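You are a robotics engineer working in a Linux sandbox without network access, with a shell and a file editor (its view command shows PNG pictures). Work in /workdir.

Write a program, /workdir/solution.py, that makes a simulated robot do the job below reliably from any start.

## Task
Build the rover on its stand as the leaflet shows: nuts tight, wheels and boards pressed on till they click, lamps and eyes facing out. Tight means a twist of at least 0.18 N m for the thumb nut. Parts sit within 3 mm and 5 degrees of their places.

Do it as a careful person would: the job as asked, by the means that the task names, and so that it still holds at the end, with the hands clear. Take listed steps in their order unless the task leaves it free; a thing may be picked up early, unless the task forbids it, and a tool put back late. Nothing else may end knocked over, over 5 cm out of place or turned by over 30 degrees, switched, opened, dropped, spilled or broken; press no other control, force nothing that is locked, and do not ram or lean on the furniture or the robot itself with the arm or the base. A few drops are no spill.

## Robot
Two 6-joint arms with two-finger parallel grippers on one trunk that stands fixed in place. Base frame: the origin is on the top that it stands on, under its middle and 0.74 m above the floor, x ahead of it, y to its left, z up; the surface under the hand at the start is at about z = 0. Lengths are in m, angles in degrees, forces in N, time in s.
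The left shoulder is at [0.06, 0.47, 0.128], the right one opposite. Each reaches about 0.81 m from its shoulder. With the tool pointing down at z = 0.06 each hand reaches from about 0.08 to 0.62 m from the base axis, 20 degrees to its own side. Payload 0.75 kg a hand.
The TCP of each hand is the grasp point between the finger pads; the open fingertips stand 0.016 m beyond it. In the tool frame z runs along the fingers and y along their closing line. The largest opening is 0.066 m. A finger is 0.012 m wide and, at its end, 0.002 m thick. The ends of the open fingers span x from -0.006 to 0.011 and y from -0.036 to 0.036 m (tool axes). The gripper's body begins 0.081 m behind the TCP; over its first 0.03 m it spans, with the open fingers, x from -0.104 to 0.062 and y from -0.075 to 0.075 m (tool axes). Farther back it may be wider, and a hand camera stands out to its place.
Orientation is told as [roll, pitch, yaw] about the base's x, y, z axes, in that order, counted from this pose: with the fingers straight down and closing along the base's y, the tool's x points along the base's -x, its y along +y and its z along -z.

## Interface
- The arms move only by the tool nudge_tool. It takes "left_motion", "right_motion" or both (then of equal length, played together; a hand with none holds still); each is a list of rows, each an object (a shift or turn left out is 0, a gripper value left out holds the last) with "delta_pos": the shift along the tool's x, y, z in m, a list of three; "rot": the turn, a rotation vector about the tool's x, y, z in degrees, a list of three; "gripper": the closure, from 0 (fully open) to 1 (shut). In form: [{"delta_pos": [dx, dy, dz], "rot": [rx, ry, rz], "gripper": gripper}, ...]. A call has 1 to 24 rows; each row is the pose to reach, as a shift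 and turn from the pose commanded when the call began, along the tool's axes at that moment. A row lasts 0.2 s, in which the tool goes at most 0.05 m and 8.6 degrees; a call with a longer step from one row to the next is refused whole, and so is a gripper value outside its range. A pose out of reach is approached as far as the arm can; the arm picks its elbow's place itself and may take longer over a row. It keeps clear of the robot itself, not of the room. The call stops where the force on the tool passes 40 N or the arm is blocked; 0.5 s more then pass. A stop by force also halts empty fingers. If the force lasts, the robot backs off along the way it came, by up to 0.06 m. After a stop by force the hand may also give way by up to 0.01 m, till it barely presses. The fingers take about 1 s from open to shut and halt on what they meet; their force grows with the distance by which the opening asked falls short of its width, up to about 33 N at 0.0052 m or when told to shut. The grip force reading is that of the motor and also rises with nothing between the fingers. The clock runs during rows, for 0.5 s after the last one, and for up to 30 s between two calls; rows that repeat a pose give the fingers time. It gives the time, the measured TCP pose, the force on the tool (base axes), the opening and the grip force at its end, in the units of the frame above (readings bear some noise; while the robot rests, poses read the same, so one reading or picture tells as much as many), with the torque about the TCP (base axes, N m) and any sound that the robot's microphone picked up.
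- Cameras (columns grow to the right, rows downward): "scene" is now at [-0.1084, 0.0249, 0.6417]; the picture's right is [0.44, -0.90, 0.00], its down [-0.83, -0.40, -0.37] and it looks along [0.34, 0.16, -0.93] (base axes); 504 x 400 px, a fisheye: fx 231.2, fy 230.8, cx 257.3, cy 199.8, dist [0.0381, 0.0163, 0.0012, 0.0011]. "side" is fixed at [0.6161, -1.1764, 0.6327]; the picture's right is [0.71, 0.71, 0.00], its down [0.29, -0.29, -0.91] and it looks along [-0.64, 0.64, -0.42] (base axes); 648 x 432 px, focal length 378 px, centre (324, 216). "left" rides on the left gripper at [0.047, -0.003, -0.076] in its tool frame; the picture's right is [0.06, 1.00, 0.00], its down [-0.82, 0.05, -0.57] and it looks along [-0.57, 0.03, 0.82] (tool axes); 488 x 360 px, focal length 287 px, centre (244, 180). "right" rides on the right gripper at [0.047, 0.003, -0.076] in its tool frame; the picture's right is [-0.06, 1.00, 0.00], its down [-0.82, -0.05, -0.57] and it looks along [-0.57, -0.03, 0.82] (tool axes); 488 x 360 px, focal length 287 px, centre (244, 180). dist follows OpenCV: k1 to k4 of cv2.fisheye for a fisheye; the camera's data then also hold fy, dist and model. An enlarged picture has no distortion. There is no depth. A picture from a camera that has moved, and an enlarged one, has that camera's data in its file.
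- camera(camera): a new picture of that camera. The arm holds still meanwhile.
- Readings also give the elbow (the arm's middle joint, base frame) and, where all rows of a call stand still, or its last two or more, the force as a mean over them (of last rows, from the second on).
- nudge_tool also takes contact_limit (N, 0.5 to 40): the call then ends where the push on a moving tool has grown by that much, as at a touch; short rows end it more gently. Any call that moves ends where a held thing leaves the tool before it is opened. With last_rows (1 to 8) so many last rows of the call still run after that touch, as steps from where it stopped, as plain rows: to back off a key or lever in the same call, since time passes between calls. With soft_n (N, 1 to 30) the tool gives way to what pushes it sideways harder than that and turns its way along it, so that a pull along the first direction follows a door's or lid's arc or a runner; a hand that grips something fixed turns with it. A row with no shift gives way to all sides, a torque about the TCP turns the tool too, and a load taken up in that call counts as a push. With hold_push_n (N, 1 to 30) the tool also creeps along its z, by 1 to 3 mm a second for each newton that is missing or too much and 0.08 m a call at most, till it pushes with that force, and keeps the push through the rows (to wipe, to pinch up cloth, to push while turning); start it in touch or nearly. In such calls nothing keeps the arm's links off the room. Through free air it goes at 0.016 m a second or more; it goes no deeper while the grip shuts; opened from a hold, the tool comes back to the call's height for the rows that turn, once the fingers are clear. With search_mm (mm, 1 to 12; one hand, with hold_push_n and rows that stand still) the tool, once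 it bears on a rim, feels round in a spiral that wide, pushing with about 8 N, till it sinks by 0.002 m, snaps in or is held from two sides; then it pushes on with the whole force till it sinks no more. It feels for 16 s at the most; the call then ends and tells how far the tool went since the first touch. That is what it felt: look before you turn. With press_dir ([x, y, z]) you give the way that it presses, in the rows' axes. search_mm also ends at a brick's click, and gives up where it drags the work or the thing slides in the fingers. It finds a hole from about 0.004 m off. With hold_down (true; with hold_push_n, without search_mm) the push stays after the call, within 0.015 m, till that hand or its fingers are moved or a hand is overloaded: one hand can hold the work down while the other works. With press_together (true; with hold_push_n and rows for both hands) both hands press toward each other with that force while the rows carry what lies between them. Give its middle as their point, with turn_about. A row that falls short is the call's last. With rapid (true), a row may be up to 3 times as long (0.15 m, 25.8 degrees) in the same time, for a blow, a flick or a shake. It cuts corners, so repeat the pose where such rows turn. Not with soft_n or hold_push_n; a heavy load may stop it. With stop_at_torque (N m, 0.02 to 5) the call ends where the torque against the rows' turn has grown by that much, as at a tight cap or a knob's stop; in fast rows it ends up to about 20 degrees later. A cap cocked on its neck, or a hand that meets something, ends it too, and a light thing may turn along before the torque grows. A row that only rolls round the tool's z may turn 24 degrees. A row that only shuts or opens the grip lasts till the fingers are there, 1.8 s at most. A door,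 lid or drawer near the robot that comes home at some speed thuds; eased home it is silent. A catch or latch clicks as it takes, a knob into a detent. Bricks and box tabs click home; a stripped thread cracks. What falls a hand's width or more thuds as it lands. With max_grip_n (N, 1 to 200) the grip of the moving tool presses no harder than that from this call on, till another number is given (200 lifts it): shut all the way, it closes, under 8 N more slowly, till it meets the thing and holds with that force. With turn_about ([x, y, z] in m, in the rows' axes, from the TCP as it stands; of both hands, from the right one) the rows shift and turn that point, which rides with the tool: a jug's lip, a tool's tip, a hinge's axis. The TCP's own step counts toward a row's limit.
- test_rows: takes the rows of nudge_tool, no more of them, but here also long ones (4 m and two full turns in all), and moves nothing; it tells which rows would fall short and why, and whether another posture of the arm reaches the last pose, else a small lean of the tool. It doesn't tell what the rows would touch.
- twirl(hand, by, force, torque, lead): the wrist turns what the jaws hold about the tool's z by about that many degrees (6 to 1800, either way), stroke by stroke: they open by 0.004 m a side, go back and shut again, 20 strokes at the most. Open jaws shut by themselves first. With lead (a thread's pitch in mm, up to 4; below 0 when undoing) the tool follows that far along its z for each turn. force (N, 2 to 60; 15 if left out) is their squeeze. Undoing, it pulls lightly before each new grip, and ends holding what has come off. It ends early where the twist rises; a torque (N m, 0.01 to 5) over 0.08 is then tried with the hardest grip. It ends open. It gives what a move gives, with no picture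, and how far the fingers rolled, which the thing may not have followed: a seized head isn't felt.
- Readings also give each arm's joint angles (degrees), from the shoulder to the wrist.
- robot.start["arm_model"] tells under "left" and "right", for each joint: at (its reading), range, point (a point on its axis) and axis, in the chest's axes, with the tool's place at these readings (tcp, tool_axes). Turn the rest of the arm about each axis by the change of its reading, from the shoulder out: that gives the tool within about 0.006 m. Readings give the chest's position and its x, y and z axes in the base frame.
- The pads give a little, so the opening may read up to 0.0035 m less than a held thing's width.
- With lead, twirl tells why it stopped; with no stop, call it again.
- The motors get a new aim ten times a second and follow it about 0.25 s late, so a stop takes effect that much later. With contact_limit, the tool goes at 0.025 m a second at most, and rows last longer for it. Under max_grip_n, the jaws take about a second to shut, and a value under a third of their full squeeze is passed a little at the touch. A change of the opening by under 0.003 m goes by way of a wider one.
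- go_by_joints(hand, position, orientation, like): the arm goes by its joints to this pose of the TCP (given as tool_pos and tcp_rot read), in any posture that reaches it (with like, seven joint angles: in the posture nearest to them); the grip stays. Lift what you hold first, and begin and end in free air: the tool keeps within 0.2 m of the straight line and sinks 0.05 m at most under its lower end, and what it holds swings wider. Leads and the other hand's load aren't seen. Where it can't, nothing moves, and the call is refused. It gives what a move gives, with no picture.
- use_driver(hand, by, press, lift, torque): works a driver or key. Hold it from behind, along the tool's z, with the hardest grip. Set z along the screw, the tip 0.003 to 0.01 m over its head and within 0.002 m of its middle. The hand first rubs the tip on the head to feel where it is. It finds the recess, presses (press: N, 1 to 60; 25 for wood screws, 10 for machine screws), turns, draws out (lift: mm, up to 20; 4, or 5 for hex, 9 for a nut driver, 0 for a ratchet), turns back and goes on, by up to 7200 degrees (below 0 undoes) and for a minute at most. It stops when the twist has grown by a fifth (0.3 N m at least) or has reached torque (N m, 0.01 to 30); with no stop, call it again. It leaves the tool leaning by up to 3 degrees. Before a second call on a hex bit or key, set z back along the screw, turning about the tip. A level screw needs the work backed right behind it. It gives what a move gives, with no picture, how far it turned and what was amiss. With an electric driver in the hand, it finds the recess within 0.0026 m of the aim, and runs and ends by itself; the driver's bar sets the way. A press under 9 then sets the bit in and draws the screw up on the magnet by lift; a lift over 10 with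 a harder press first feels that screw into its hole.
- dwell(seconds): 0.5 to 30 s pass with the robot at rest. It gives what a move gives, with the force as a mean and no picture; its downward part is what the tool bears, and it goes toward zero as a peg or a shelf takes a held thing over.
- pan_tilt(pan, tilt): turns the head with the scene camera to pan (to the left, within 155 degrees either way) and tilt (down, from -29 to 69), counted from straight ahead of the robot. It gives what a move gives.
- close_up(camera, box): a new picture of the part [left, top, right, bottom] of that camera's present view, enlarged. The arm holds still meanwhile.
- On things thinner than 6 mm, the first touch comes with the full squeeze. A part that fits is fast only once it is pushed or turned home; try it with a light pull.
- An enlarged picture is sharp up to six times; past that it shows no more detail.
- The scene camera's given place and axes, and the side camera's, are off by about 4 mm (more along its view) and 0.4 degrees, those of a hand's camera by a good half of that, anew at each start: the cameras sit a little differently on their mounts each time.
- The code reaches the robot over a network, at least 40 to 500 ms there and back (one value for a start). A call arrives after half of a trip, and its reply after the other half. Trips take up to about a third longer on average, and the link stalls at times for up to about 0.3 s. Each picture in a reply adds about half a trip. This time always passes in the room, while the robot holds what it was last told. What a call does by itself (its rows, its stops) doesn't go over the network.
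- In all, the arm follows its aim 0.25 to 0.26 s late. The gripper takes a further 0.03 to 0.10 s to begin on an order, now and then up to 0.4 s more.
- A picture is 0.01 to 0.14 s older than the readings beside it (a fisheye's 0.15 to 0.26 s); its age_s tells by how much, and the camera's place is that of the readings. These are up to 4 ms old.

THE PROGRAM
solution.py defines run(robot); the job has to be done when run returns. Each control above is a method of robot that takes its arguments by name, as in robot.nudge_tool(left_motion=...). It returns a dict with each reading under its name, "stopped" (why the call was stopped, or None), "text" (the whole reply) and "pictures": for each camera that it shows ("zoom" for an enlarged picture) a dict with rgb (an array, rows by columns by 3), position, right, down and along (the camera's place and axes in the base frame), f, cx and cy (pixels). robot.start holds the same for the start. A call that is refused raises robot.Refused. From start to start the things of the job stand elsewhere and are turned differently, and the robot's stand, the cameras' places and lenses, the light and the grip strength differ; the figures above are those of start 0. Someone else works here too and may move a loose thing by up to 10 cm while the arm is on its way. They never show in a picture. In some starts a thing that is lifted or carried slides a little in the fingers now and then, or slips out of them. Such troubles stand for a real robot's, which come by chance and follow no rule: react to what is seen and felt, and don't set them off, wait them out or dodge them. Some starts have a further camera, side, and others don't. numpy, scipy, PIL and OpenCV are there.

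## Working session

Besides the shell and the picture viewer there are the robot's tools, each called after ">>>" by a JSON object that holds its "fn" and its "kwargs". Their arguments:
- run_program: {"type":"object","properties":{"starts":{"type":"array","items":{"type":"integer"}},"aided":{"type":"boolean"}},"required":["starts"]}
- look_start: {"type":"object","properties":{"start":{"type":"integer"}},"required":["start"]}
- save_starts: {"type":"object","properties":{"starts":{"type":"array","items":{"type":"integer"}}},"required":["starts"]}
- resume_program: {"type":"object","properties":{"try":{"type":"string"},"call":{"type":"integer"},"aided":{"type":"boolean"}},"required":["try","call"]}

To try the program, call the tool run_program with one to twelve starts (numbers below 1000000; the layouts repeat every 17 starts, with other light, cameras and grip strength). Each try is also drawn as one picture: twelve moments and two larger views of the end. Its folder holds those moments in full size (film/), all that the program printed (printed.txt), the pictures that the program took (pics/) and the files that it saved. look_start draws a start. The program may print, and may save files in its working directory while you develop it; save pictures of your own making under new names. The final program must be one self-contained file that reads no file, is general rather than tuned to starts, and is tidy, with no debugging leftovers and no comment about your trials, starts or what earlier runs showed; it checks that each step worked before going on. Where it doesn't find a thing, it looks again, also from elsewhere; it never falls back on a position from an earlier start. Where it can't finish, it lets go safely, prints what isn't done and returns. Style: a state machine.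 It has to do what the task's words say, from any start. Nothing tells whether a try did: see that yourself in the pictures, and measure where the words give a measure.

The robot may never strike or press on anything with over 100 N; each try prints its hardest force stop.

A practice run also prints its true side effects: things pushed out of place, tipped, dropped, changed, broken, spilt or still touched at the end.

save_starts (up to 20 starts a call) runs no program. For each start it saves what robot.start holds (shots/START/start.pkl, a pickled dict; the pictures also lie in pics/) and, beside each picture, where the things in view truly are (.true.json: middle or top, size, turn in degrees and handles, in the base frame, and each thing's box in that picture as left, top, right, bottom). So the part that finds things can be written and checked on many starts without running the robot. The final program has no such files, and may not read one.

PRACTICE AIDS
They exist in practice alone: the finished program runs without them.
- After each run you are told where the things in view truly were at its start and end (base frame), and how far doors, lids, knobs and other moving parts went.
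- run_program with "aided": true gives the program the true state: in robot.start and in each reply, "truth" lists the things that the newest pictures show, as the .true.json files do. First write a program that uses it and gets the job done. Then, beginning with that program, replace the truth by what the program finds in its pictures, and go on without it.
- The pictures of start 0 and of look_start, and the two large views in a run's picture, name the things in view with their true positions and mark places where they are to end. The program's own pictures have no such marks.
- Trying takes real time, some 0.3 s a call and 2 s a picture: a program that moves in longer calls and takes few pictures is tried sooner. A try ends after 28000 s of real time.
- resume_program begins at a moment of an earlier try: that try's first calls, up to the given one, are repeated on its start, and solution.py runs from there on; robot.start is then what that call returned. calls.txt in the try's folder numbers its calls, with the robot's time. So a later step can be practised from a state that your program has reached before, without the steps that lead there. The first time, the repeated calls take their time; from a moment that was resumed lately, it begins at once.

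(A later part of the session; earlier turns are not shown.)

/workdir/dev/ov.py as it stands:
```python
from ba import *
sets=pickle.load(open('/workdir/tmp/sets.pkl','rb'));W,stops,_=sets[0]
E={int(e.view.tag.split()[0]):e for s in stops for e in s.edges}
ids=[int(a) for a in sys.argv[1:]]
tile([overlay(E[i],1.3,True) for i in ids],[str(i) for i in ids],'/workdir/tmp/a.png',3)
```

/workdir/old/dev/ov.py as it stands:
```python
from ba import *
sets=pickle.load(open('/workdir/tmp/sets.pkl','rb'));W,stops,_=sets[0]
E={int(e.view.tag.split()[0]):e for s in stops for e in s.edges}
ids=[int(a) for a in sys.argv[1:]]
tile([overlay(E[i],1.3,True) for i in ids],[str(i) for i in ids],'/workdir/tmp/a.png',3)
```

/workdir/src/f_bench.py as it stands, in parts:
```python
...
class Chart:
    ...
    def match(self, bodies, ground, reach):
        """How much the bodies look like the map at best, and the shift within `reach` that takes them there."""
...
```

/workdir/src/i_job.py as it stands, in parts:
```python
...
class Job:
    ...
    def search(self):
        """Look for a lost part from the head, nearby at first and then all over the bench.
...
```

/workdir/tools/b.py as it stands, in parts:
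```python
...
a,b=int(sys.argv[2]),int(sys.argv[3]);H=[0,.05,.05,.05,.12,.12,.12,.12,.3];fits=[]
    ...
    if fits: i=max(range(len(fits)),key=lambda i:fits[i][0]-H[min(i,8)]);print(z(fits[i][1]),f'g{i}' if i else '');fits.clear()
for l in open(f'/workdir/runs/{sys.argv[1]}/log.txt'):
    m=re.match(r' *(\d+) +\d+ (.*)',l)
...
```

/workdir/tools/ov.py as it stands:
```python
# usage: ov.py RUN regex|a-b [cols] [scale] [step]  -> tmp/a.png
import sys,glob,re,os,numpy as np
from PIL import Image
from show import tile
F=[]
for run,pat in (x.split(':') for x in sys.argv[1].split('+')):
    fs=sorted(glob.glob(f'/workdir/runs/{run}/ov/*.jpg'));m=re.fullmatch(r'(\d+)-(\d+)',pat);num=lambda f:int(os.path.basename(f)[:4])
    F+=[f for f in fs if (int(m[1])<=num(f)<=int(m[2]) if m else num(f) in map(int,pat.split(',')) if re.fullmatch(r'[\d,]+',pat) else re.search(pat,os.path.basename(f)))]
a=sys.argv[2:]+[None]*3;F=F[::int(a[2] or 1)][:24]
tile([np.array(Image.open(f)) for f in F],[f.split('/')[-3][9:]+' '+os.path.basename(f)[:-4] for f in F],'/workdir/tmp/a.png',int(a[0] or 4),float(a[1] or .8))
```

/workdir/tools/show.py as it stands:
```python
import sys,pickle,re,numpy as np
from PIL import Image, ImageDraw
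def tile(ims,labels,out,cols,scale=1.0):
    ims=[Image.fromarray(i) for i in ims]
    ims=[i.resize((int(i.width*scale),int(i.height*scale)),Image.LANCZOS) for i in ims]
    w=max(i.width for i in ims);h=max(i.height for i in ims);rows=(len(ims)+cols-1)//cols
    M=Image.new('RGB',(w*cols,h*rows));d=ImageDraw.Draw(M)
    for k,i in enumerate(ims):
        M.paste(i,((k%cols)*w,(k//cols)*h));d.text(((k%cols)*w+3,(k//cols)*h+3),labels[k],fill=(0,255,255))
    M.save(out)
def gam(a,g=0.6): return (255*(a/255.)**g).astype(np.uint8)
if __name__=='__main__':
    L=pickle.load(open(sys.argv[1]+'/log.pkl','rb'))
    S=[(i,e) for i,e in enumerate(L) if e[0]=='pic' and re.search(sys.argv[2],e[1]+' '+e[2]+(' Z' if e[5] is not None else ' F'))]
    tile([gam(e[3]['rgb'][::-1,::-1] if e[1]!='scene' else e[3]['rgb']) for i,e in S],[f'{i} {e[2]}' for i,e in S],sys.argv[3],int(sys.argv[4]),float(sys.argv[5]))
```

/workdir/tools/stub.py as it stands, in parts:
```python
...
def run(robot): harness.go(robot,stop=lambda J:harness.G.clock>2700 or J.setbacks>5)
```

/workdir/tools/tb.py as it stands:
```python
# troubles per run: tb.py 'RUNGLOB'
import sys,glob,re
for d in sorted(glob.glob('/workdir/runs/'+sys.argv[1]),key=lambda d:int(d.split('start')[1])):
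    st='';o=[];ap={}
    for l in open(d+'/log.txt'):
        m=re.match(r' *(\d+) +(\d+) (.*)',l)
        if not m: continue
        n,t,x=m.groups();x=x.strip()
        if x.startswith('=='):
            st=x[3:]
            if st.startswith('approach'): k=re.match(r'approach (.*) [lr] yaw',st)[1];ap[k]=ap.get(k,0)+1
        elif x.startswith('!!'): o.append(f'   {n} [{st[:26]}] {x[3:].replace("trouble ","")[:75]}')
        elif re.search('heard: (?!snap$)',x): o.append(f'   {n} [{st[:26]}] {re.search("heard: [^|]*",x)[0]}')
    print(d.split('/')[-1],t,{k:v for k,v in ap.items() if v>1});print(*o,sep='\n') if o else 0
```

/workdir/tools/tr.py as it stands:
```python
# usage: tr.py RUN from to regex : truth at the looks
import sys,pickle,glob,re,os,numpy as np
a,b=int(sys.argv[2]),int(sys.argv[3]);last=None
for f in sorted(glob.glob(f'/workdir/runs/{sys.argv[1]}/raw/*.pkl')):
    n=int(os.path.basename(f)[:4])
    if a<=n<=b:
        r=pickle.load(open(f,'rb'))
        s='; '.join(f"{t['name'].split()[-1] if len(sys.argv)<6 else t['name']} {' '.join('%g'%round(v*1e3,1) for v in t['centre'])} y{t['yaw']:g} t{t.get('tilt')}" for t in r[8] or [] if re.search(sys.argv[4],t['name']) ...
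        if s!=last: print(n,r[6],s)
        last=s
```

>>> {"fn": "run_program", "kwargs": {"starts": [1,4,10,17,19,20,6,13,14,15], "aided": true}}

```text
start 1: the program ran to its end; ended at 1303 s after 1282 calls; force stops 0; side effects: none; picture: runs/024_start1/film.png
truly, at the start (base frame, m): build stand middle [0.176, -0.01, 0.02], turned -86.0 degrees; rover chassis middle [0.186, 0.279, 0.04], turned -99.0 degrees; battery pack middle [0.047, 0.317, 0.019], turned -99.0 degrees; rover deck middle [0.168, 0.177, 0.019], turned -99.0 degrees; range finder middle [0.077, -0.324, 0.018], turned -81.0 degrees; drive motor middle [0.226, -0.247, 0.015], turned 9.0 degrees; deck spacer middle [0.011, 0.244, 0.021], turned -99.0 degrees; light bar middle [0.015, -0.232, 0.013], turned -171.0 degrees; drive motor middle [0.216, -0.186, 0.015], turned 9.0 degrees; deck spacer middle [0.003, 0.192, 0.021], turned -99.0 degrees; light bar middle [0.029, -0.321, 0.013], turned -171.0 degrees; drive wheel middle [0.147, -0.33, 0.034], turned 9.0 degrees; drive wheel middle [0.236, -0.316, 0.034], turned 9.0 degrees; thumb nut middle [0.059, 0.236, 0.011], turned -99.0 degrees; thumb nut middle [0.051, 0.185, 0.011], turned -99.0 degrees; computer module middle [0.128, -0.19, 0.012], turned -81.0 degrees
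truly, at the end (base frame, m): build stand middle [0.262, 0.031, 0.02], turned -89.0 degrees; rover chassis middle [0.265, 0.031, 0.049], turned -89.0 degrees; battery pack middle [0.261, 0.031, 0.049], turned -89.0 degrees; rover deck middle [0.255, 0.031, 0.073], turned -90.0 degrees; range finder middle [0.182, 0.03, 0.085], turned -90.0 degrees; drive motor middle [0.271, 0.067, 0.045], turned 0.0 degrees; light bar middle [0.261, 0.054, 0.08], turned 90.0 degrees; drive motor middle [0.271, -0.005, 0.045], turned 1.0 degrees; light bar middle [0.261, 0.007, 0.08], turned -90.0 degrees; drive wheel middle [0.25, 0.084, 0.045], turned 0.0 degrees; drive wheel middle [0.25, -0.023, 0.045], turned 1.0 degrees; thumb nut middle [0.208, 0.03, 0.079], turned -121.0 degrees; thumb nut middle [0.316, 0.031, 0.079], turned -120.0 degrees; computer module middle [0.261, 0.031, 0.08], turned -90.0 degrees; driver shield middle [0.261, 0.031, 0.091], turned -90.0 degrees; tilt module middle [0.243, 0.03, 0.099], turned -90.0 degrees
The rover is built.
real 2395 left 0

start 4: the program ran to its end; ended at 1423 s after 1220 calls; force stops 0; side effects: none; picture: runs/024_start4/film.png
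truly, at the start (base frame, m): build stand middle [0.157, -0.038, 0.02], turned -59.0 degrees; rover chassis middle [0.168, 0.292, 0.04], turned -85.0 degrees; battery pack middle [0.024, 0.296, 0.019], turned -85.0 degrees; rover deck middle [0.176, 0.19, 0.019], turned -85.0 degrees; range finder middle [0.068, -0.327, 0.018], turned -84.0 degrees; drive motor middle [0.221, -0.26, 0.015], turned 6.0 degrees; deck spacer middle [0.007, 0.216, 0.021], turned -85.0 degrees; light bar middle [0.012, -0.232, 0.013], turned -174.0 degrees; drive motor middle [0.215, -0.198, 0.015], turned 6.0 degrees; deck spacer middle [0.012, 0.164, 0.021], turned -85.0 degrees; light bar middle [0.02, -0.322, 0.013], turned -174.0 degrees; drive wheel middle [0.138, -0.337, 0.034], turned 6.0 degrees; drive wheel middle [0.227, -0.329, 0.034], turned 6.0 degrees; thumb nut middle [0.055, 0.221, 0.011], turned -85.0 degrees; thumb nut middle [0.059, 0.169, 0.011], turned -85.0 degrees; computer module middle [0.127, -0.197, 0.012], turned -84.0 degrees
truly, at the end (base frame, m): build stand middle [0.157, -0.038, 0.02], turned -59.0 degrees; rover chassis middle [0.16, -0.036, 0.049], turned -60.0 degrees; battery pack middle [0.156, -0.037, 0.049], turned -60.0 degrees; rover deck middle [0.151, -0.041, 0.073], turned -60.0 degrees; range finder middle [0.088, -0.078, 0.085], turned -60.0 degrees; drive motor middle [0.146, -0.001, 0.045], turned 30.0 degrees; light bar middle [0.144, -0.016, 0.08], turned 120.0 degrees; drive motor middle [0.183, -0.064, 0.045], turned 30.0 degrees; light bar middle [0.168, -0.058, 0.08], turned -60.0 degrees; drive wheel middle [0.12, 0.002, 0.045], turned 30.0 degrees; drive wheel middle [0.173, -0.089, 0.045], turned 30.0 degrees; thumb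 nut middle [0.11, -0.065, 0.079], turned -91.0 degrees; thumb nut middle [0.204, -0.01, 0.079], turned -92.0 degrees; computer module middle [0.156, -0.037, 0.08], turned -60.0 degrees; driver shield middle [0.156, -0.037, 0.091], turned -60.0 degrees; tilt module middle [0.141, -0.047, 0.099], turned -59.0 degrees
The rover is built.
real 2443 left 0

start 10: the program ran to its end; ended at 1267 s after 1195 calls; force stops 0; side effects: none; picture: runs/024_start10/film.png
truly, at the start (base frame, m): build stand middle [0.168, -0.039, 0.02], turned -70.0 degrees; rover chassis middle [0.191, 0.297, 0.04], turned -90.0 degrees; battery pack middle [0.048, 0.314, 0.019], turned -90.0 degrees; rover deck middle [0.189, 0.194, 0.019], turned -90.0 degrees; range finder middle [0.089, -0.326, 0.018], turned -90.0 degrees; drive motor middle [0.247, -0.273, 0.015], turned 0.0 degrees; deck spacer middle [0.024, 0.236, 0.021], turned -90.0 degrees; light bar middle [0.041, -0.226, 0.013], turned -180.0 degrees; drive motor middle [0.247, -0.211, 0.015], turned 0.0 degrees; deck spacer middle [0.024, 0.184, 0.021], turned -90.0 degrees; light bar middle [0.041, -0.316, 0.013], turned -180.0 degrees; drive wheel middle [0.156, -0.342, 0.034], turned 0.0 degrees; drive wheel middle [0.246, -0.342, 0.034], turned 0.0 degrees; thumb nut middle [0.072, 0.236, 0.011], turned -90.0 degrees; thumb nut middle [0.072, 0.184, 0.011], turned -90.0 degrees; computer module middle [0.159, -0.201, 0.012], turned -90.0 degrees
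truly, at the end (base frame, m): build stand middle [0.168, -0.038, 0.02], turned -70.0 degrees; rover chassis middle [0.171, -0.037, 0.049], turned -70.0 degrees; battery pack middle [0.168, -0.037, 0.049], turned -70.0 degrees; rover deck middle [0.162, -0.04, 0.073], turned -71.0 degrees; range finder middle [0.093, -0.063, 0.085], turned -71.0 degrees; drive motor middle [0.165, 0.0, 0.045], turned 20.0 degrees; light bar middle [0.16, -0.015, 0.08], turned 109.0 degrees; drive motor middle [0.189, -0.069, 0.045], turned 19.0 degrees; light bar middle [0.176, -0.06, 0.08], turned -71.0 degrees; drive wheel middle [0.139, 0.008, 0.045], turned 20.0 degrees; drive wheel middle [0.174, -0.092, 0.045], turned 19.0 degrees; thumb nut middle [0.117, -0.056, 0.079], turned -162.0 degrees; thumb nut middle [0.219, -0.02, 0.079], turned -102.0 degrees; computer module middle [0.168, -0.038, 0.08], turned -71.0 degrees; driver shield middle [0.168, -0.038, 0.091], turned -71.0 degrees; tilt module middle [0.151, -0.044, 0.099], turned -71.0 degrees
The rover is built.
real 2339 left 0

start 17: the program ran to its end; ended at 1320 s after 1282 calls; force stops 0; side effects: none; picture: runs/024_start17/film.png
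truly, at the start (base frame, m): build stand middle [0.198, -0.036, 0.02], turned -124.0 degrees; rover chassis middle [0.183, 0.283, 0.04], turned -98.0 degrees; battery pack middle [0.044, 0.32, 0.019], turned -98.0 degrees; rover deck middle [0.167, 0.181, 0.019], turned -98.0 degrees; range finder middle [0.074, -0.323, 0.018], turned -92.0 degrees; drive motor middle [0.234, -0.275, 0.015], turned -2.0 degrees; deck spacer middle [0.009, 0.246, 0.021], turned -98.0 degrees; light bar middle [0.03, -0.221, 0.013], turned 178.0 degrees; drive motor middle [0.236, -0.213, 0.015], turned -2.0 degrees; deck spacer middle [0.002, 0.195, 0.021], turned -98.0 degrees; light bar middle [0.027, -0.311, 0.013], turned 178.0 degrees; drive wheel middle [0.141, -0.341, 0.034], turned -2.0 degrees; drive wheel middle [0.231, -0.345, 0.034], turned -2.0 degrees; thumb nut middle [0.057, 0.239, 0.011], turned -98.0 degrees; thumb nut middle [0.049, 0.188, 0.011], turned -98.0 degrees; computer module middle [0.148, -0.201, 0.012], turned -92.0 degrees
truly, at the end (base frame, m): build stand middle [0.198, -0.036, 0.02], turned -125.0 degrees; rover chassis middle [0.201, -0.038, 0.049], turned -125.0 degrees; battery pack middle [0.198, -0.037, 0.049], turned 55.0 degrees; rover deck middle [0.192, -0.032, 0.073], turned -125.0 degrees; range finder middle [0.133, 0.01, 0.085], turned -125.0 degrees; drive motor middle [0.226, -0.012, 0.045], turned -35.0 degrees; light bar middle [0.212, -0.016, 0.08], turned 55.0 degrees; drive motor middle [0.184, -0.072, 0.045], turned -35.0 degrees; light bar middle [0.183, -0.055, 0.08], turned -125.0 degrees; drive wheel middle [0.218, 0.014, 0.045], turned -35.0 degrees; drive wheel middle [0.158, -0.073, 0.045], turned -35.0 degrees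; thumb nut middle [0.154, -0.006, 0.079], turned -176.0 degrees; thumb nut middle [0.242, -0.067, 0.079], turned 104.0 degrees; computer module middle [0.198, -0.036, 0.08], turned -125.0 degrees; driver shield middle [0.198, -0.036, 0.091], turned -125.0 degrees; tilt module middle [0.183, -0.025, 0.099], turned -125.0 degrees
The rover is built.
real 2431 left 0

start 19: the program ran to its end; ended at 1533 s after 1317 calls; force stops 0; side effects: none; picture: runs/024_start19/film.png
truly, at the start (base frame, m): build stand middle [0.192, 0.02, 0.02], turned -79.0 degrees; rover chassis middle [0.194, 0.277, 0.04], turned -86.0 degrees; battery pack middle [0.05, 0.285, 0.019], turned -86.0 degrees; rover deck middle [0.199, 0.174, 0.019], turned -86.0 degrees; range finder middle [0.075, -0.316, 0.018], turned -93.0 degrees; drive motor middle [0.235, -0.271, 0.015], turned -3.0 degrees; deck spacer middle [0.031, 0.205, 0.021], turned -86.0 degrees; light bar middle [0.032, -0.214, 0.013], turned 177.0 degrees; drive motor middle [0.238, -0.209, 0.015], turned -3.0 degrees; deck spacer middle [0.035, 0.153, 0.021], turned -86.0 degrees; light bar middle [0.028, -0.304, 0.013], turned 177.0 degrees; drive wheel middle [0.142, -0.336, 0.034], turned -3.0 degrees; drive wheel middle [0.231, -0.341, 0.034], turned -3.0 degrees; thumb nut middle [0.079, 0.208, 0.011], turned -86.0 degrees; thumb nut middle [0.082, 0.157, 0.011], turned -86.0 degrees; computer module middle [0.151, -0.195, 0.012], turned -93.0 degrees
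truly, at the end (base frame, m): build stand middle [0.192, 0.021, 0.02], turned -80.0 degrees; rover chassis middle [0.195, 0.021, 0.049], turned -80.0 degrees; battery pack middle [0.192, 0.02, 0.049], turned -80.0 degrees; rover deck middle [0.185, 0.019, 0.073], turned -80.0 degrees; range finder middle [0.112, 0.006, 0.085], turned -80.0 degrees; drive motor middle [0.194, 0.057, 0.045], turned 10.0 degrees; deck spacer middle [0.138, 0.011, 0.051], turned -79.0 degrees; light bar middle [0.187, 0.044, 0.08], turned 100.0 degrees; drive motor middle [0.207, -0.014, 0.045], turned 10.0 degrees; deck spacer middle [0.244, 0.029, 0.051], turned -80.0 degrees; light bar middle [0.196, -0.004, 0.08], turned -80.0 degrees; drive wheel middle [0.17, 0.07, 0.045], turned 10.0 degrees; drive wheel middle [0.189, -0.034, 0.045], turned 10.0 degrees; thumb nut middle [0.139, 0.011, 0.079], turned -111.0 degrees; thumb nut middle [0.245, 0.03, 0.079], turned -111.0 degrees; computer module middle [0.191, 0.02, 0.08], turned -80.0 degrees
The rover is built.
real 2578 left 0

start 20: the program ran to its end; ended at 1742 s after 1328 calls; force stops 0; side effects: none; picture: runs/024_start20/film.png
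truly, at the start (base frame, m): build stand middle [0.153, -0.048, 0.02], turned -97.0 degrees; rover chassis middle [0.193, 0.281, 0.04], turned -91.0 degrees; battery pack middle [0.051, 0.301, 0.019], turned -91.0 degrees; rover deck middle [0.19, 0.179, 0.019], turned -91.0 degrees; range finder middle [0.061, -0.33, 0.018], turned -93.0 degrees; drive motor middle [0.222, -0.286, 0.015], turned -3.0 degrees; deck spacer middle [0.025, 0.224, 0.021], turned -91.0 degrees; light bar middle [0.02, -0.227, 0.013], turned 177.0 degrees; drive motor middle [0.226, -0.225, 0.015], turned -3.0 degrees; deck spacer middle [0.024, 0.172, 0.021], turned -91.0 degrees; light bar middle [0.014, -0.317, 0.013], turned 177.0 degrees; drive wheel middle [0.128, -0.35, 0.034], turned -3.0 degrees; drive wheel middle [0.218, -0.356, 0.034], turned -3.0 degrees; thumb nut middle [0.073, 0.223, 0.011], turned -91.0 degrees; thumb nut middle [0.072, 0.171, 0.011], turned -91.0 degrees; computer module middle [0.139, -0.21, 0.012], turned -93.0 degrees
truly, at the end (base frame, m): build stand middle [0.152, -0.047, 0.02], turned -97.0 degrees; rover chassis middle [0.155, -0.048, 0.049], turned -97.0 degrees; battery pack middle [0.152, -0.048, 0.049], turned 83.0 degrees; rover deck middle [0.146, -0.046, 0.073], turned -97.0 degrees; range finder middle [0.074, -0.037, 0.085], turned -97.0 degrees; drive motor middle [0.165, -0.012, 0.045], turned -7.0 degrees; deck spacer middle [0.098, -0.041, 0.051], turned -93.0 degrees; light bar middle [0.155, -0.023, 0.08], turned 83.0 degrees; drive motor middle [0.156, -0.084, 0.045], turned -7.0 degrees; deck spacer middle [0.205, -0.054, 0.051], turned -97.0 degrees; light bar middle [0.149, -0.071, 0.08], turned -97.0 degrees; drive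 wheel middle [0.146, 0.007, 0.045], turned -7.0 degrees; drive wheel middle [0.133, -0.099, 0.045], turned -7.0 degrees; thumb nut middle [0.098, -0.041, 0.079], turned 177.0 degrees; thumb nut middle [0.206, -0.054, 0.079], turned -124.0 degrees; computer module middle [0.152, -0.047, 0.08], turned -97.0 degrees
The rover is built.
real 2746 left 0

start 6: the program ran to its end; ended at 1514 s after 12004 calls; force stops 0; side effects: none; picture: runs/024_start6/film.png
truly, at the start (base frame, m): build stand middle [0.159, 0.02, 0.02], turned -71.0 degrees; rover chassis middle [0.193, 0.276, 0.04], turned -88.0 degrees; battery pack middle [0.049, 0.287, 0.019], turned -88.0 degrees; rover deck middle [0.195, 0.173, 0.019], turned -88.0 degrees; range finder middle [0.057, -0.309, 0.018], turned -99.0 degrees; drive motor middle [0.222, -0.283, 0.015], turned -9.0 degrees; deck spacer middle [0.028, 0.209, 0.021], turned -88.0 degrees; light bar middle [0.026, -0.202, 0.013], turned 171.0 degrees; drive motor middle [0.232, -0.222, 0.015], turned -9.0 degrees; deck spacer middle [0.03, 0.157, 0.021], turned -88.0 degrees; light bar middle [0.011, -0.291, 0.013], turned 171.0 degrees; drive wheel middle [0.121, -0.336, 0.034], turned -9.0 degrees; drive wheel middle [0.209, -0.352, 0.034], turned -9.0 degrees; thumb nut middle [0.076, 0.21, 0.011], turned -88.0 degrees; thumb nut middle [0.078, 0.159, 0.011], turned -88.0 degrees; computer module middle [0.146, -0.198, 0.012], turned -99.0 degrees
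truly, at the end (base frame, m): build stand middle [0.117, -0.032, 0.02], turned -72.0 degrees; rover chassis middle [0.12, -0.03, 0.049], turned -72.0 degrees; battery pack middle [0.049, 0.287, 0.019], turned -88.0 degrees; rover deck middle [0.195, 0.173, 0.019], turned -88.0 degrees; range finder middle [0.056, -0.309, 0.018], turned -99.0 degrees; drive motor middle [0.114, 0.006, 0.045], turned 18.0 degrees; deck spacer middle [0.028, 0.209, 0.021], turned -88.0 degrees; light bar middle [0.026, -0.202, 0.013], turned 171.0 degrees; drive motor middle [0.137, -0.063, 0.045], turned 19.0 degrees; deck spacer middle [0.03, 0.157, 0.021], turned -88.0 degrees; light bar middle [0.011, -0.291, 0.013], turned 171.0 degrees; drive wheel middle [0.12, -0.337, 0.034], turned -10.0 degrees; drive wheel middle [0.122, -0.086, 0.045], turned 19.0 degrees; thumb nut middle [0.076, 0.21, 0.011], turned -88.0 degrees; thumb nut middle [0.078, 0.158, 0.011], turned -88.0 degrees; computer module middle [0.146, -0.198, 0.012], turned -99.0 degrees
FAILED retreat left wheel SystemError('stop')
real 4259 left 14

start 13: the program ran to its end; ended at 1172 s after 1133 calls; force stops 0; side effects: none; picture: runs/024_start13/film.png
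truly, at the start (base frame, m): build stand middle [0.177, 0.008, 0.02], turned -83.0 degrees; rover chassis middle [0.163, 0.283, 0.04], turned -86.0 degrees; battery pack middle [0.019, 0.289, 0.019], turned -86.0 degrees; rover deck middle [0.169, 0.18, 0.019], turned -86.0 degrees; range finder middle [0.055, -0.325, 0.018], turned -94.0 degrees; drive motor middle [0.217, -0.285, 0.015], turned -4.0 degrees; deck spacer middle [0.0, 0.21, 0.021], turned -86.0 degrees; light bar middle [0.016, -0.222, 0.013], turned 176.0 degrees; drive motor middle [0.222, -0.223, 0.015], turned -4.0 degrees; deck spacer middle [0.004, 0.158, 0.021], turned -86.0 degrees; light bar middle [0.009, -0.311, 0.013], turned 176.0 degrees; drive wheel middle [0.122, -0.347, 0.034], turned -4.0 degrees; drive wheel middle [0.211, -0.355, 0.034], turned -4.0 degrees; thumb nut middle [0.048, 0.213, 0.011], turned -86.0 degrees; thumb nut middle [0.052, 0.161, 0.011], turned -86.0 degrees; computer module middle [0.135, -0.207, 0.012], turned -94.0 degrees
truly, at the end (base frame, m): build stand middle [0.177, 0.009, 0.02], turned -83.0 degrees; rover chassis middle [0.179, 0.009, 0.049], turned -83.0 degrees; battery pack middle [0.176, 0.008, 0.049], turned -84.0 degrees; rover deck middle [0.17, 0.008, 0.073], turned -84.0 degrees; range finder middle [0.097, 0.0, 0.085], turned -83.0 degrees; drive motor middle [0.181, 0.045, 0.045], turned 6.0 degrees; deck spacer middle [0.122, 0.002, 0.051], turned -84.0 degrees; light bar middle [0.173, 0.033, 0.08], turned 97.0 degrees; drive motor middle [0.189, -0.027, 0.045], turned 6.0 degrees; deck spacer middle [0.23, 0.015, 0.051], turned -84.0 degrees; light bar middle [0.179, -0.016, 0.08], turned -84.0 degrees; drive wheel middle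 [0.158, 0.06, 0.045], turned 6.0 degrees; drive wheel middle [0.17, -0.046, 0.045], turned 6.0 degrees; thumb nut middle [0.122, 0.002, 0.079], turned -132.0 degrees; thumb nut middle [0.23, 0.014, 0.079], turned -114.0 degrees; computer module middle [0.176, 0.009, 0.08], turned -84.0 degrees
The rover is built.
real 2207 left 0

start 14: the program ran to its end; ended at 1587 s after 1374 calls; force stops 0; side effects: none; picture: runs/024_start14/film.png
truly, at the start (base frame, m): build stand middle [0.194, -0.044, 0.02], turned -89.0 degrees; rover chassis middle [0.183, 0.27, 0.04], turned -95.0 degrees; battery pack middle [0.042, 0.3, 0.019], turned -95.0 degrees; rover deck middle [0.172, 0.168, 0.019], turned -95.0 degrees; range finder middle [0.068, -0.32, 0.018], turned -85.0 degrees; drive motor middle [0.221, -0.253, 0.015], turned 5.0 degrees; deck spacer middle [0.011, 0.225, 0.021], turned -95.0 degrees; light bar middle [0.012, -0.225, 0.013], turned -175.0 degrees; drive motor middle [0.215, -0.191, 0.015], turned 5.0 degrees; deck spacer middle [0.006, 0.173, 0.021], turned -95.0 degrees; light bar middle [0.02, -0.314, 0.013], turned -175.0 degrees; drive wheel middle [0.137, -0.33, 0.034], turned 5.0 degrees; drive wheel middle [0.227, -0.322, 0.034], turned 5.0 degrees; thumb nut middle [0.059, 0.22, 0.011], turned -95.0 degrees; thumb nut middle [0.054, 0.169, 0.011], turned -95.0 degrees; computer module middle [0.127, -0.19, 0.012], turned -85.0 degrees
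truly, at the end (base frame, m): build stand middle [0.194, -0.043, 0.02], turned -89.0 degrees; rover chassis middle [0.197, -0.043, 0.049], turned -89.0 degrees; battery pack middle [0.194, -0.043, 0.049], turned -89.0 degrees; rover deck middle [0.187, -0.043, 0.073], turned -90.0 degrees; range finder middle [0.114, -0.044, 0.085], turned -89.0 degrees; drive motor middle [0.203, -0.007, 0.045], turned 1.0 degrees; deck spacer middle [0.14, -0.044, 0.051], turned -89.0 degrees; light bar middle [0.193, -0.019, 0.08], turned 90.0 degrees; drive motor middle [0.204, -0.079, 0.045], turned 1.0 degrees; deck spacer middle [0.248, -0.043, 0.051], turned -67.0 degrees; light bar middle [0.194, -0.068, 0.08], turned -90.0 degrees; drive wheel middle [0.182, 0.01, 0.045], turned 1.0 degrees; drive wheel middle [0.183, -0.097, 0.045], turned 1.0 degrees; thumb nut middle [0.14, -0.044, 0.079], turned 176.0 degrees; thumb nut middle [0.248, -0.042, 0.079], turned -120.0 degrees; computer module middle [0.193, -0.043, 0.08], turned -89.0 degrees
The rover is built.
real 2654 left 0

start 15: the program ran to its end; ended at 426 s after 390 calls; force stops 0; side effects: kit spacer0 is still touched; picture: runs/024_start15/film.png
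truly, at the start (base frame, m): build stand middle [0.175, -0.045, 0.02], turned -86.0 degrees; rover chassis middle [0.176, 0.29, 0.04], turned -82.0 degrees; battery pack middle [0.032, 0.287, 0.019], turned -82.0 degrees; rover deck middle [0.189, 0.188, 0.019], turned -82.0 degrees; range finder middle [0.07, -0.308, 0.018], turned -92.0 degrees; drive motor middle [0.23, -0.26, 0.015], turned -2.0 degrees; deck spacer middle [0.019, 0.206, 0.021], turned -82.0 degrees; light bar middle [0.025, -0.207, 0.013], turned 178.0 degrees; drive motor middle [0.231, -0.198, 0.015], turned -2.0 degrees; deck spacer middle [0.026, 0.155, 0.021], turned -82.0 degrees; light bar middle [0.022, -0.297, 0.013], turned 178.0 degrees; drive wheel middle [0.137, -0.327, 0.034], turned -2.0 degrees; drive wheel middle [0.227, -0.33, 0.034], turned -2.0 degrees; thumb nut middle [0.067, 0.213, 0.011], turned -82.0 degrees; thumb nut middle [0.074, 0.161, 0.011], turned -82.0 degrees; computer module middle [0.144, -0.186, 0.012], turned -92.0 degrees
truly, at the end (base frame, m): build stand middle [0.175, -0.045, 0.02], turned -86.0 degrees; rover chassis middle [0.177, -0.045, 0.049], turned -86.0 degrees; battery pack middle [0.033, 0.289, 0.019], turned -82.0 degrees; rover deck middle [0.189, 0.189, 0.019], turned -82.0 degrees; range finder middle [0.069, -0.309, 0.018], turned -92.0 degrees; drive motor middle [0.18, -0.009, 0.045], turned 4.0 degrees; deck spacer middle [0.012, 0.208, 0.071], turned -82.0 degrees; light bar middle [0.025, -0.207, 0.013], turned 178.0 degrees; drive motor middle [0.185, -0.081, 0.045], turned 4.0 degrees; light bar middle [0.022, -0.297, 0.013], turned 178.0 degrees; drive wheel middle [0.158, 0.006, 0.045], turned 4.0 degrees; drive wheel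 middle [0.166, -0.099, 0.045], turned 4.0 degrees; thumb nut middle [0.074, 0.163, 0.011], turned -82.0 degrees; computer module middle [0.143, -0.187, 0.012], turned -92.0 degrees; driver shield middle [0.141, -0.254, 0.012], turned -92.0 degrees; tilt module middle [0.073, -0.181, 0.01], turned -92.0 degrees
FAILED retreat front spacer SystemError('stop')
real 926 left 12
```

```bash
cd /workdir; python3 tools/tb.py '024_*' | cut -c1-170
```

```text
024_start1 1303 {'right light bar': 2}
   23 [acquaint chassis] SiteLost the hand does not see what it should
024_start4 1423 {'right light bar': 2}
024_start6 1330 {}
   23 [acquaint chassis] SiteLost the hand does not see what it should
   2184 [choose left wheel] PartLost no grip reaches it
   4148 [choose left wheel] PartLost no grip reaches it
   6112 [choose left wheel] PartLost no grip reaches it
   8076 [choose left wheel] PartLost no grip reaches it
   10039 [choose left wheel] PartLost no grip reaches it
   12001 [choose left wheel] PartLost no grip reaches it
   12001 [retreat left wheel] SystemError('stop')
024_start10 1267 {'computer': 2, 'right light bar': 2}
   865 [press green board] heard: snap, pop
024_start13 1172 {'computer': 2, 'right light bar': 2}
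   874 [insert green board] heard: snap, pop
   1024 [take right light bar] Stopped out of reach
024_start14 1587 {'deck': 2, 'right light bar': 2}
   364 [bring deck] Stopped stopped in row 9 (left hand): the held thing left the tool; the com
024_start15 422 {}
   324 [lower front spacer] Trouble it is not seen in the fingers
   331 [bring front spacer] SiteLost the hand does not see what it should
   345 [bring front spacer] SiteLost the hand does not see what it should
   359 [bring front spacer] SiteLost the hand does not see what it should
   373 [bring front spacer] SiteLost the hand does not see what it should
   387 [bring front spacer] SiteLost the hand does not see what it should
   387 [retreat front spacer] SystemError('stop')
024_start17 1320 {'right light bar': 2}
024_start19 1533 {'right light bar': 3}
   998 [take right light bar] Stopped out of reach
024_start20 1742 {'right light bar': 2, 'range finder': 2}
   227 [insert left wheel] SiteLost the hand does not see what it should
   1268 [inspect range finder] Trouble it sits askew
```

```bash
cd /workdir && python3 tools/b.py 024_start15 300 350 | cut -c1-170; python3 tools/tr.py 024_start15 300 350 'spacer' | cut -c1-200; python3 tools/ov.py '024_start15:312-345' 4 0.8
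```

```text
301 m.99/118 d[0 .1 0 0 -.1 -.2] 
301 == take front spacer 
302 mv z42 [.7 -.6 -.4] F [0 -2 4]
303 m1.00/41 d[-.1 0 0 0 0 0] 
304 mv z17 [-.4 .1 -.1] F [0 -1 4]
305 grip 0 -> 14.8 27.7
307 m.71/118 h[.5 .1 .5 -.2 .2 0] 
308 mv z33 [1.4 .7 0] F [0 -1 -6]
308 == bring front spacer 
309 mv z118 [-1.7 .4 -.8] F [2 -16 1]
311 m.86/115 s[-1.7 -.4 70.7 0 .4 -.2] h[.5 .1 .4 -.2 .7 0] 
311 == insert front spacer 
312 mv z100 [.7 -.2 1.1] F [1 -11 0]
314 m.88/114 s[.4 -.3 54.3 0 -.1 .3] h[.5 .1 .4 -.3 .6 0] 
315 mv z97 [-.5 .6 -.3] F [0 3 -3]
316 mv z97 [-.1 .5 -.2] F [0 6 -1]
317 mv z90 [-.1 -.6 -1] F [0 -1 4]
320 m.88/111 s[0 -.6 42.7 .3 0 0] h[.5 .1 .4 -.2 .7 0] 
320 == lower front spacer 
321 mv z45 [.4 -1.3 19.3] F [-2 10 24]
324 m.31/80 s[7.1 -1.6 19.1 -.3 -.4 -.3] h[7.4 -.2 2.8 .2 .2 0] g7
324 !! trouble Trouble it is not seen in the fingers
324 == retreat front spacer 
326 mv z97 [.3 -.2 -2.1] F [2 -9 -3]
326 == bring front spacer 
327 mv z58 [.2 0 .3] F [0 -1 4]
329 mv z45 [-.2 .1 .7] F [-1 0 3]
331 left hand [0 .2 -.1 .1 -.1 0] m.50/102
331 !! trouble SiteLost the hand does not see what it should
331 == retreat front spacer 
333 mv z190 [.2 .3 .2] F [0 0 -4]
340 refind frame tray [180.8 288.5 0] 8.0
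340 == bring front spacer 
341 mv z58 [-.4 -.1 .5] F [1 -1 4]
343 mv z45 [-.6 .4 .7] F [-2 -1 4]
345 left hand [.1 .2 .2 0 -.1 0] m.48/100
345 !! trouble SiteLost the hand does not see what it should
345 == retreat front spacer 
347 mv z190 [.1 -.8 -1.6] F [-3 0 -4]
301 approach spacer 19 207 21 y-82 t0; spacer 229 -43 51 y-86 t0
307 take spacer 19 209 21 y-82 t1; spacer 229 -43 51 y-86 t0
311 bring spacer 119 -50 122 y-86 t0; spacer 229 -43 51 y-86 t0
314 insert spacer 121 -50 105 y-86 t1; spacer 229 -43 51 y-86 t0
320 insert spacer 121 -50 94 y-86 t1; spacer 229 -43 51 y-86 t0
324 lower spacer 121 -50 90 y-86 t1; spacer 229 -43 51 y-86 t1
328 bring spacer 12 207 85 y-82 t1; spacer 228 -42 51 y-86 t0
331 bring spacer 12 208 73 y-82 t0; spacer 228 -42 51 y-86 t0
342 bring spacer 11 208 85 y-82 t1
345 bring spacer 11 208 73 y-82 t0
```

View /workdir/tmp/a.png

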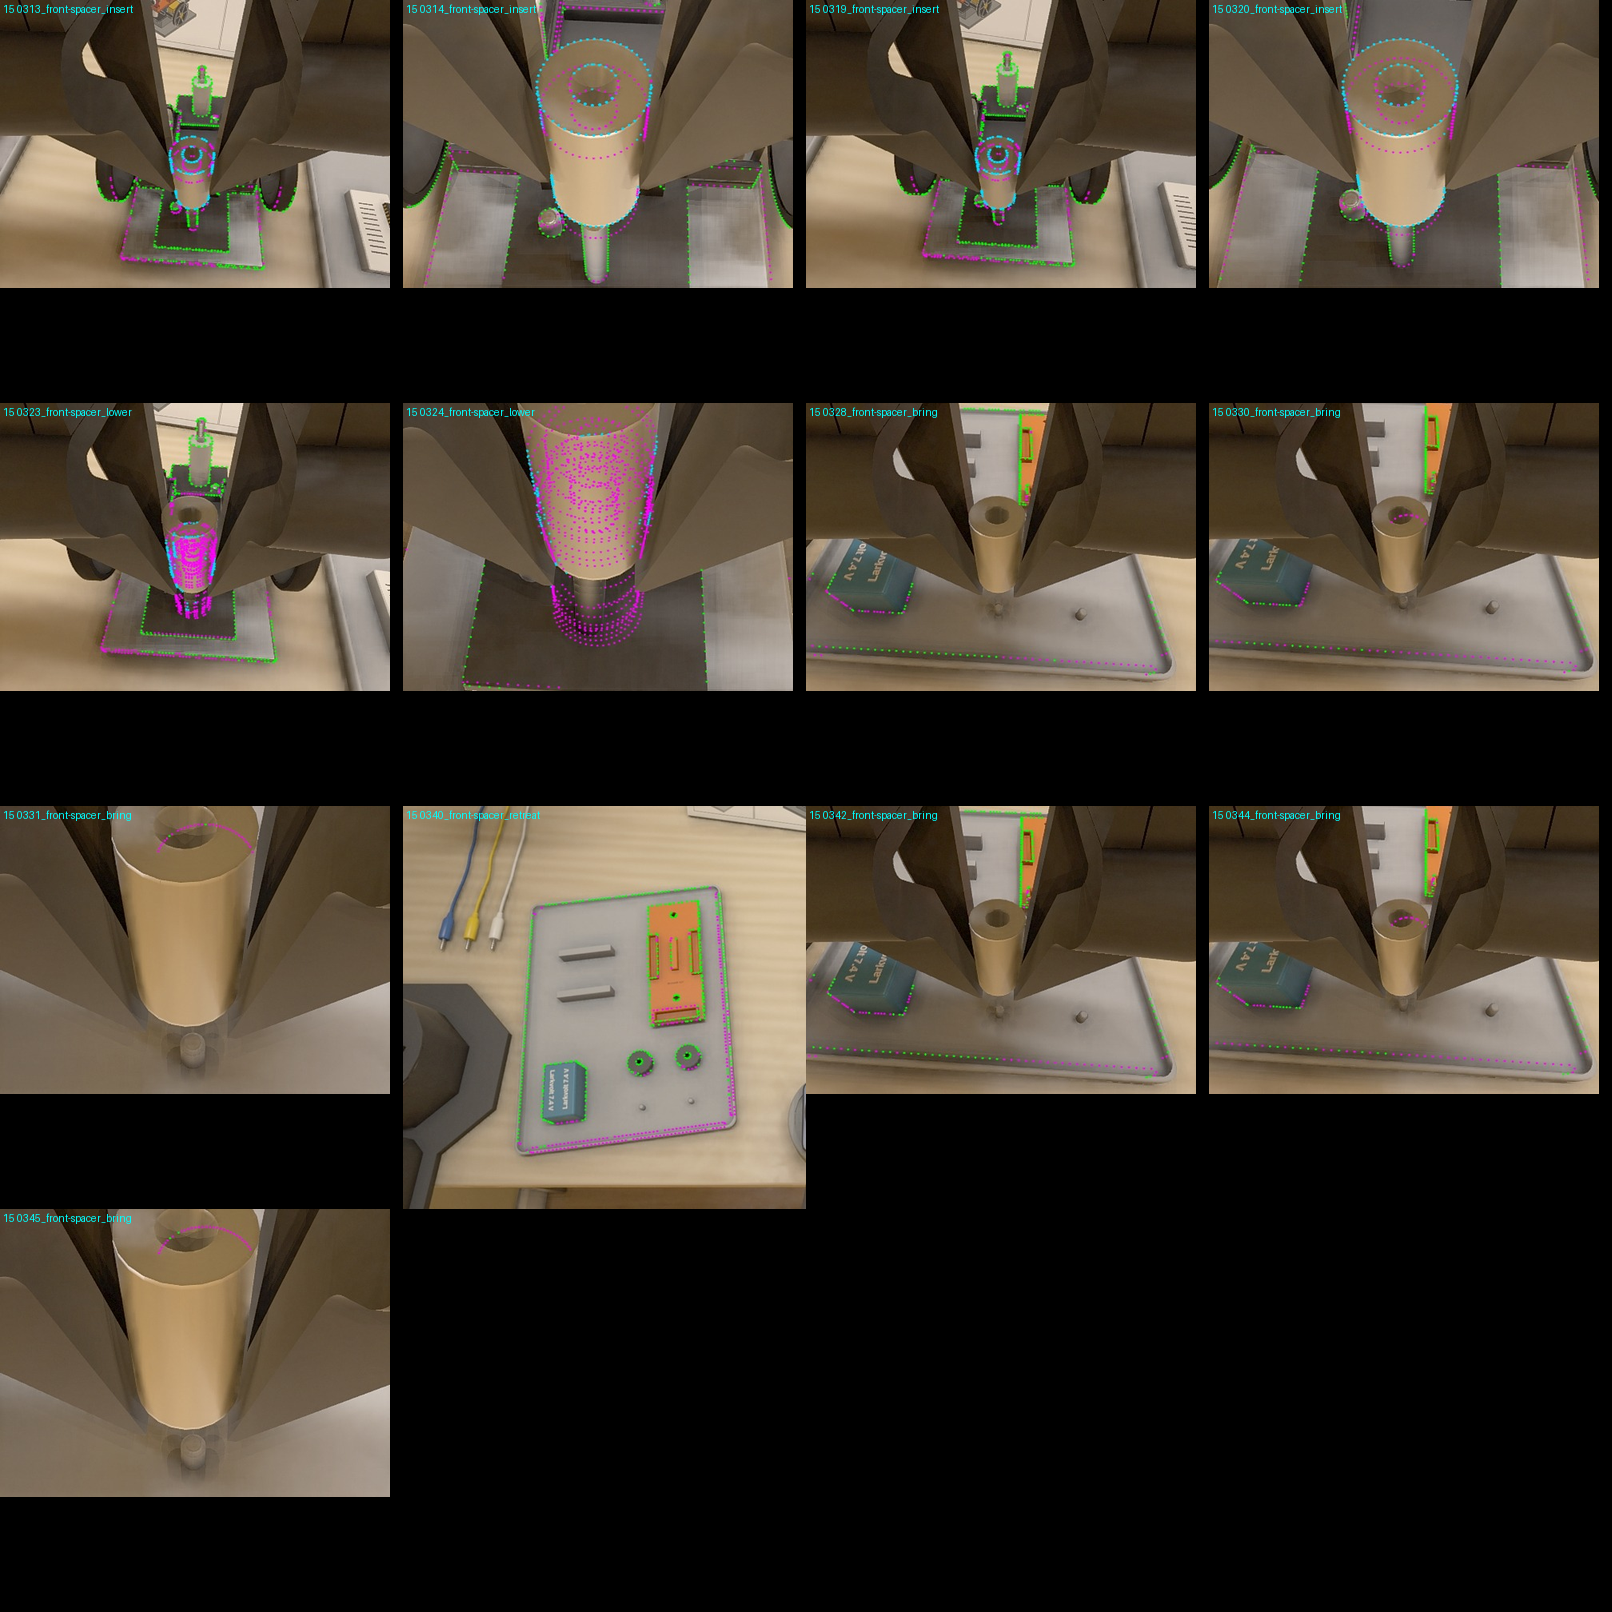

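```bash
cd /workdir && cat > tools/low.py <<'EOF'
# pushes in insert/lower per part: low.py RUNGLOB regex
import sys,re,glob,subprocess,os
for r in sorted(glob.glob('/workdir/runs/'+sys.argv[1])):
    r=os.path.basename(r);out=subprocess.run(['python3','/workdir/tools/b.py',r,'0','2000'],capture_output=True,text=True).stdout.split('\n');cur=None;st='';row=[];F=''
    for l in out:
        m=re.match(r'(\d+) == (\w+) (.*?) ?$',l)
        if m:
            st=m[2]
            if st=='insert' and re.search(sys.argv[2],m[3]): row=[r[2:].replace('_start','/'),m[1],m[3]]
            elif row and st in('lower','press'): row.append('|')
            elif row: print(*row,'->',st if st!='release' else '');row=[]
        elif row:
            m=re.search(r'F (\[.*\])',l)
            if m: F=m[1].replace(' ',',')
            if 'wiggle' in l: row.append('W')
            m=re.search(r' s\[(\S+) (\S+) (\S+)',l)
            if m: row.append(f'({m[1]},{m[2]},{m[3]}){F if "|" in row else ""}')
EOF
python3 tools/low.py '02[34]_*' spacer; grep -n -i -A8 "^CHASSIS\|def chassis\|^SPACER" src/c_kit.py | head -60
```

```text
3/1 317 rear spacer (1.4,-.1,53.9) (.4,.3,42.8) | (-.4,.2,.2)[0,2,10] -> 
3/1 357 front spacer (.3,-.2,51.9) (-.4,.1,43.3) | (-.8,.4,-1.8)[0,-1,4] -> 
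3/10 250 rear spacer (.5,.9,50.7) (.3,-.3,45.3) | (.1,-.3,-.1)[0,0,9] -> 
3/10 288 front spacer (.8,-.2,54.3) (-.4,.9,40.7) | (-.8,-.4,.8)[0,-5,12] -> 
3/11 282 rear spacer (.5,1.4,52) (.1,-.1,41.7) | (.1,-.6,.3)[3,-7,10] -> 
3/11 319 front spacer (.9,0,51.1) (-.8,.9,43.9) | (-.4,-.2,.3)[-1,0,10] -> 
3/12 286 rear spacer (0,.4,51.2) (0,.7,43.1) | (.2,-.4,1.6)[0,0,0] W (.5,.2,1.2)[0,3,4] -> 
3/12 328 front spacer (1.7,0,52.1) (-.6,.8,41.3) | (-.2,.6,.3)[0,10,6] -> 
3/16 251 rear spacer (.6,-1,52.9) (.1,.2,43.6) | (-.3,-.5,-.1)[0,-3,9] -> 
3/16 289 front spacer (-.6,-.2,52.1) (0,.1,43.4) | (-.5,.1,-.1)[0,2,9] -> 
3/4 271 rear spacer (.4,-.5,53.4) (.7,0,39.6) | (.2,-.6,0)[1,-3,11] -> 
3/4 309 front spacer (.5,-.5,53.3) (.1,.8,40.5) | (-.1,.3,.5)[-1,0,8] -> 
3/5 255 rear spacer (0,.8,52.6) (0,.7,41.4) | (.1,.4,-.1)[1,-1,9] -> 
3/5 292 front spacer (-.6,.4,51.7) (-.9,.1,43.2) | (-.5,-.4,-.1)[0,-3,10] -> 
3/7 249 rear spacer (-.4,-.4,52.3) (-.4,.5,40.3) | (.8,-.1,-.2)[2,-6,9] -> 
3/7 287 front spacer (1.1,.3,53.3) (.2,.6,41.4) | (.1,-.1,0)[1,-5,10] -> 
3/8 265 rear spacer (.9,-.6,52.9) (.2,-.8,46) W (-.1,.5,43.6) | (.4,-.6,-.3)[2,-1,7] -> 
3/8 315 front spacer (.2,0,52.3) (-.9,0,42.7) | (.4,.4,.6)[0,-3,3] -> 
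3/9 259 rear spacer (-.3,-1,52.4) (.5,-.4,43.4) | (0,0,.2)[0,0,7] -> 
3/9 300 front spacer (.2,.6,49.3) (.1,.9,42.5) | (-.4,.5,-.1)[0,-2,9] -> 
4/1 305 rear spacer (.8,1.1,53.3) (.1,.4,42.5) | (0,.5,-.4)[1,-2,7] -> 
4/1 347 front spacer (-.5,-1.3,51.4) (-.1,1,41.2) | (-.2,.6,.2)[0,-1,6] -> 
4/10 268 rear spacer (1.1,-.1,51.9) (-.1,.1,41) | (0,-.5,-.1)[2,-6,12] -> 
4/10 307 front spacer (.7,-1.4,55.3) (-.6,.1,43.6) | (-.8,-.3,.7)[0,-7,13] -> 
4/13 258 rear spacer (.4,.8,52) (.7,.5,42.4) | (.5,-.5,0)[3,-4,10] -> 
4/13 297 front spacer (1,.2,52.1) (-.1,0,43.2) | (-.6,-.3,-.4)[0,-1,9] -> 
4/14 256 rear spacer (0,-.1,51.1) (.6,.9,41.1) | (.6,-.5,-.1)[3,-6,11] -> 
4/14 292 front spacer (-.4,-.1,52.1) (.4,.3,42.4) | (-.5,-.2,.5)[1,-6,10] -> 
4/15 274 rear spacer (.3,-.3,52.8) (.4,.1,42.9) | (.5,-.6,-.3)[2,-5,10] -> 
4/15 311 front spacer (.4,-.3,54.3) (0,-.6,42.7) | (7.1,-1.6,19.1)[-2,10,24] -> retreat
4/17 246 rear spacer (-1,.1,52.6) (-.8,.1,35.8) | (.6,-.5,1.6)[7,-18,3] W (.4,-.8,-.2)[-1,4,6] -> 
4/17 291 front spacer (-.2,-.3,51.1) (-.1,.4,41) | (1.1,0,-.6)[2,-6,11] -> 
4/19 256 rear spacer (-.1,1.1,52.4) (-.3,.2,42.5) | (0,.1,.9)[0,-2,9] -> 
4/19 294 front spacer (-.5,.1,52.1) (.1,.7,42.3) | (-.8,-.2,-.3)[0,-4,11] -> 
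4/20 292 rear spacer (-.3,0,53.5) (.4,.6,42.6) | (0,-.4,-.1)[2,-9,13] -> 
4/20 329 front spacer (1.1,.9,55.2) (.2,-.4,44.6) | (-.5,-.3,-1)[0,-5,7] -> 
4/4 282 rear spacer (1.1,-.4,52.2) (-.1,1.1,41.5) | (.1,.7,-.1)[1,-3,9] -> 
4/4 320 front spacer (1.1,.2,52.3) (.9,-.6,41.8) | (.1,-.5,-.2)[0,0,10] -> 
44:def chassis_shape():
45-    solids = [Solid((-68, 74), span(24), (0, 3), BLACK, 0.3), Solid((-26.7, 44.5), span(43), (0, 3), BLACK, 0.3)]
46-    solids.append(rod(-60, 0, 8, (-16, 0), WHITE, weight=0))
47-    for s in (1, -1):
48-        outer, inner, across = span(0.05, 42.9 * s), span(0.05, 18.2 * s), (18.2 * s, 43 * s)
49-        low = (((-24.6, 42.3), outer, 10.3), ((-24.6, 42.3), inner, 10.3), ((-26.7, -24.6), across, 12.3),
50-               ((42.3, 44.5), across, 12.3), (span(0.05, 31.4 * s), span(17), 8))
51-        tall = (((-23, -16), outer), ((-8, -0.8), outer), ((-23, -0.8), inner))
52-        solids += [Solid(x, y, (3, z), BLACK, weight=0.5) for x, y, z in low]
--
120:SPACER = Shape(rod(0, 0, 8.03, (0, 34), WHITE), hole(0, 0, 3.4, 34), hole(0, 0, 3.4, 0), spacing=1.0)
121-NUT = Shape(rod(0, 0, 12.8, (13, 14), BLACK), rod(0, 0, 12.8, (4, 13), BLACK, weight=0.2),
122-            rod(0, 0, 7, (0, 4), BLACK), hole(0, 0, 3.25, 14), hole(0, 0, 3.25, 0), spacing=1.0)
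123-BLUE_BOARD = small_board_shape(BLUE, Solid(span(2.9), span(2.9), (11, 12), BLACK, weight=0.5))
124-PURPLE_BOARD = small_board_shape(PURPLE, Solid(span(4.7), span(5.8), (11, 13.3), ANY, 0.3))
125-
126-# How the kit is packed: each tray's shape, and its parts with their shapes and places.
127-PACKING = {
128-    'frame tray': (tray_shape((-198.1, 96.2), (-157.3, 67.1)), {
```

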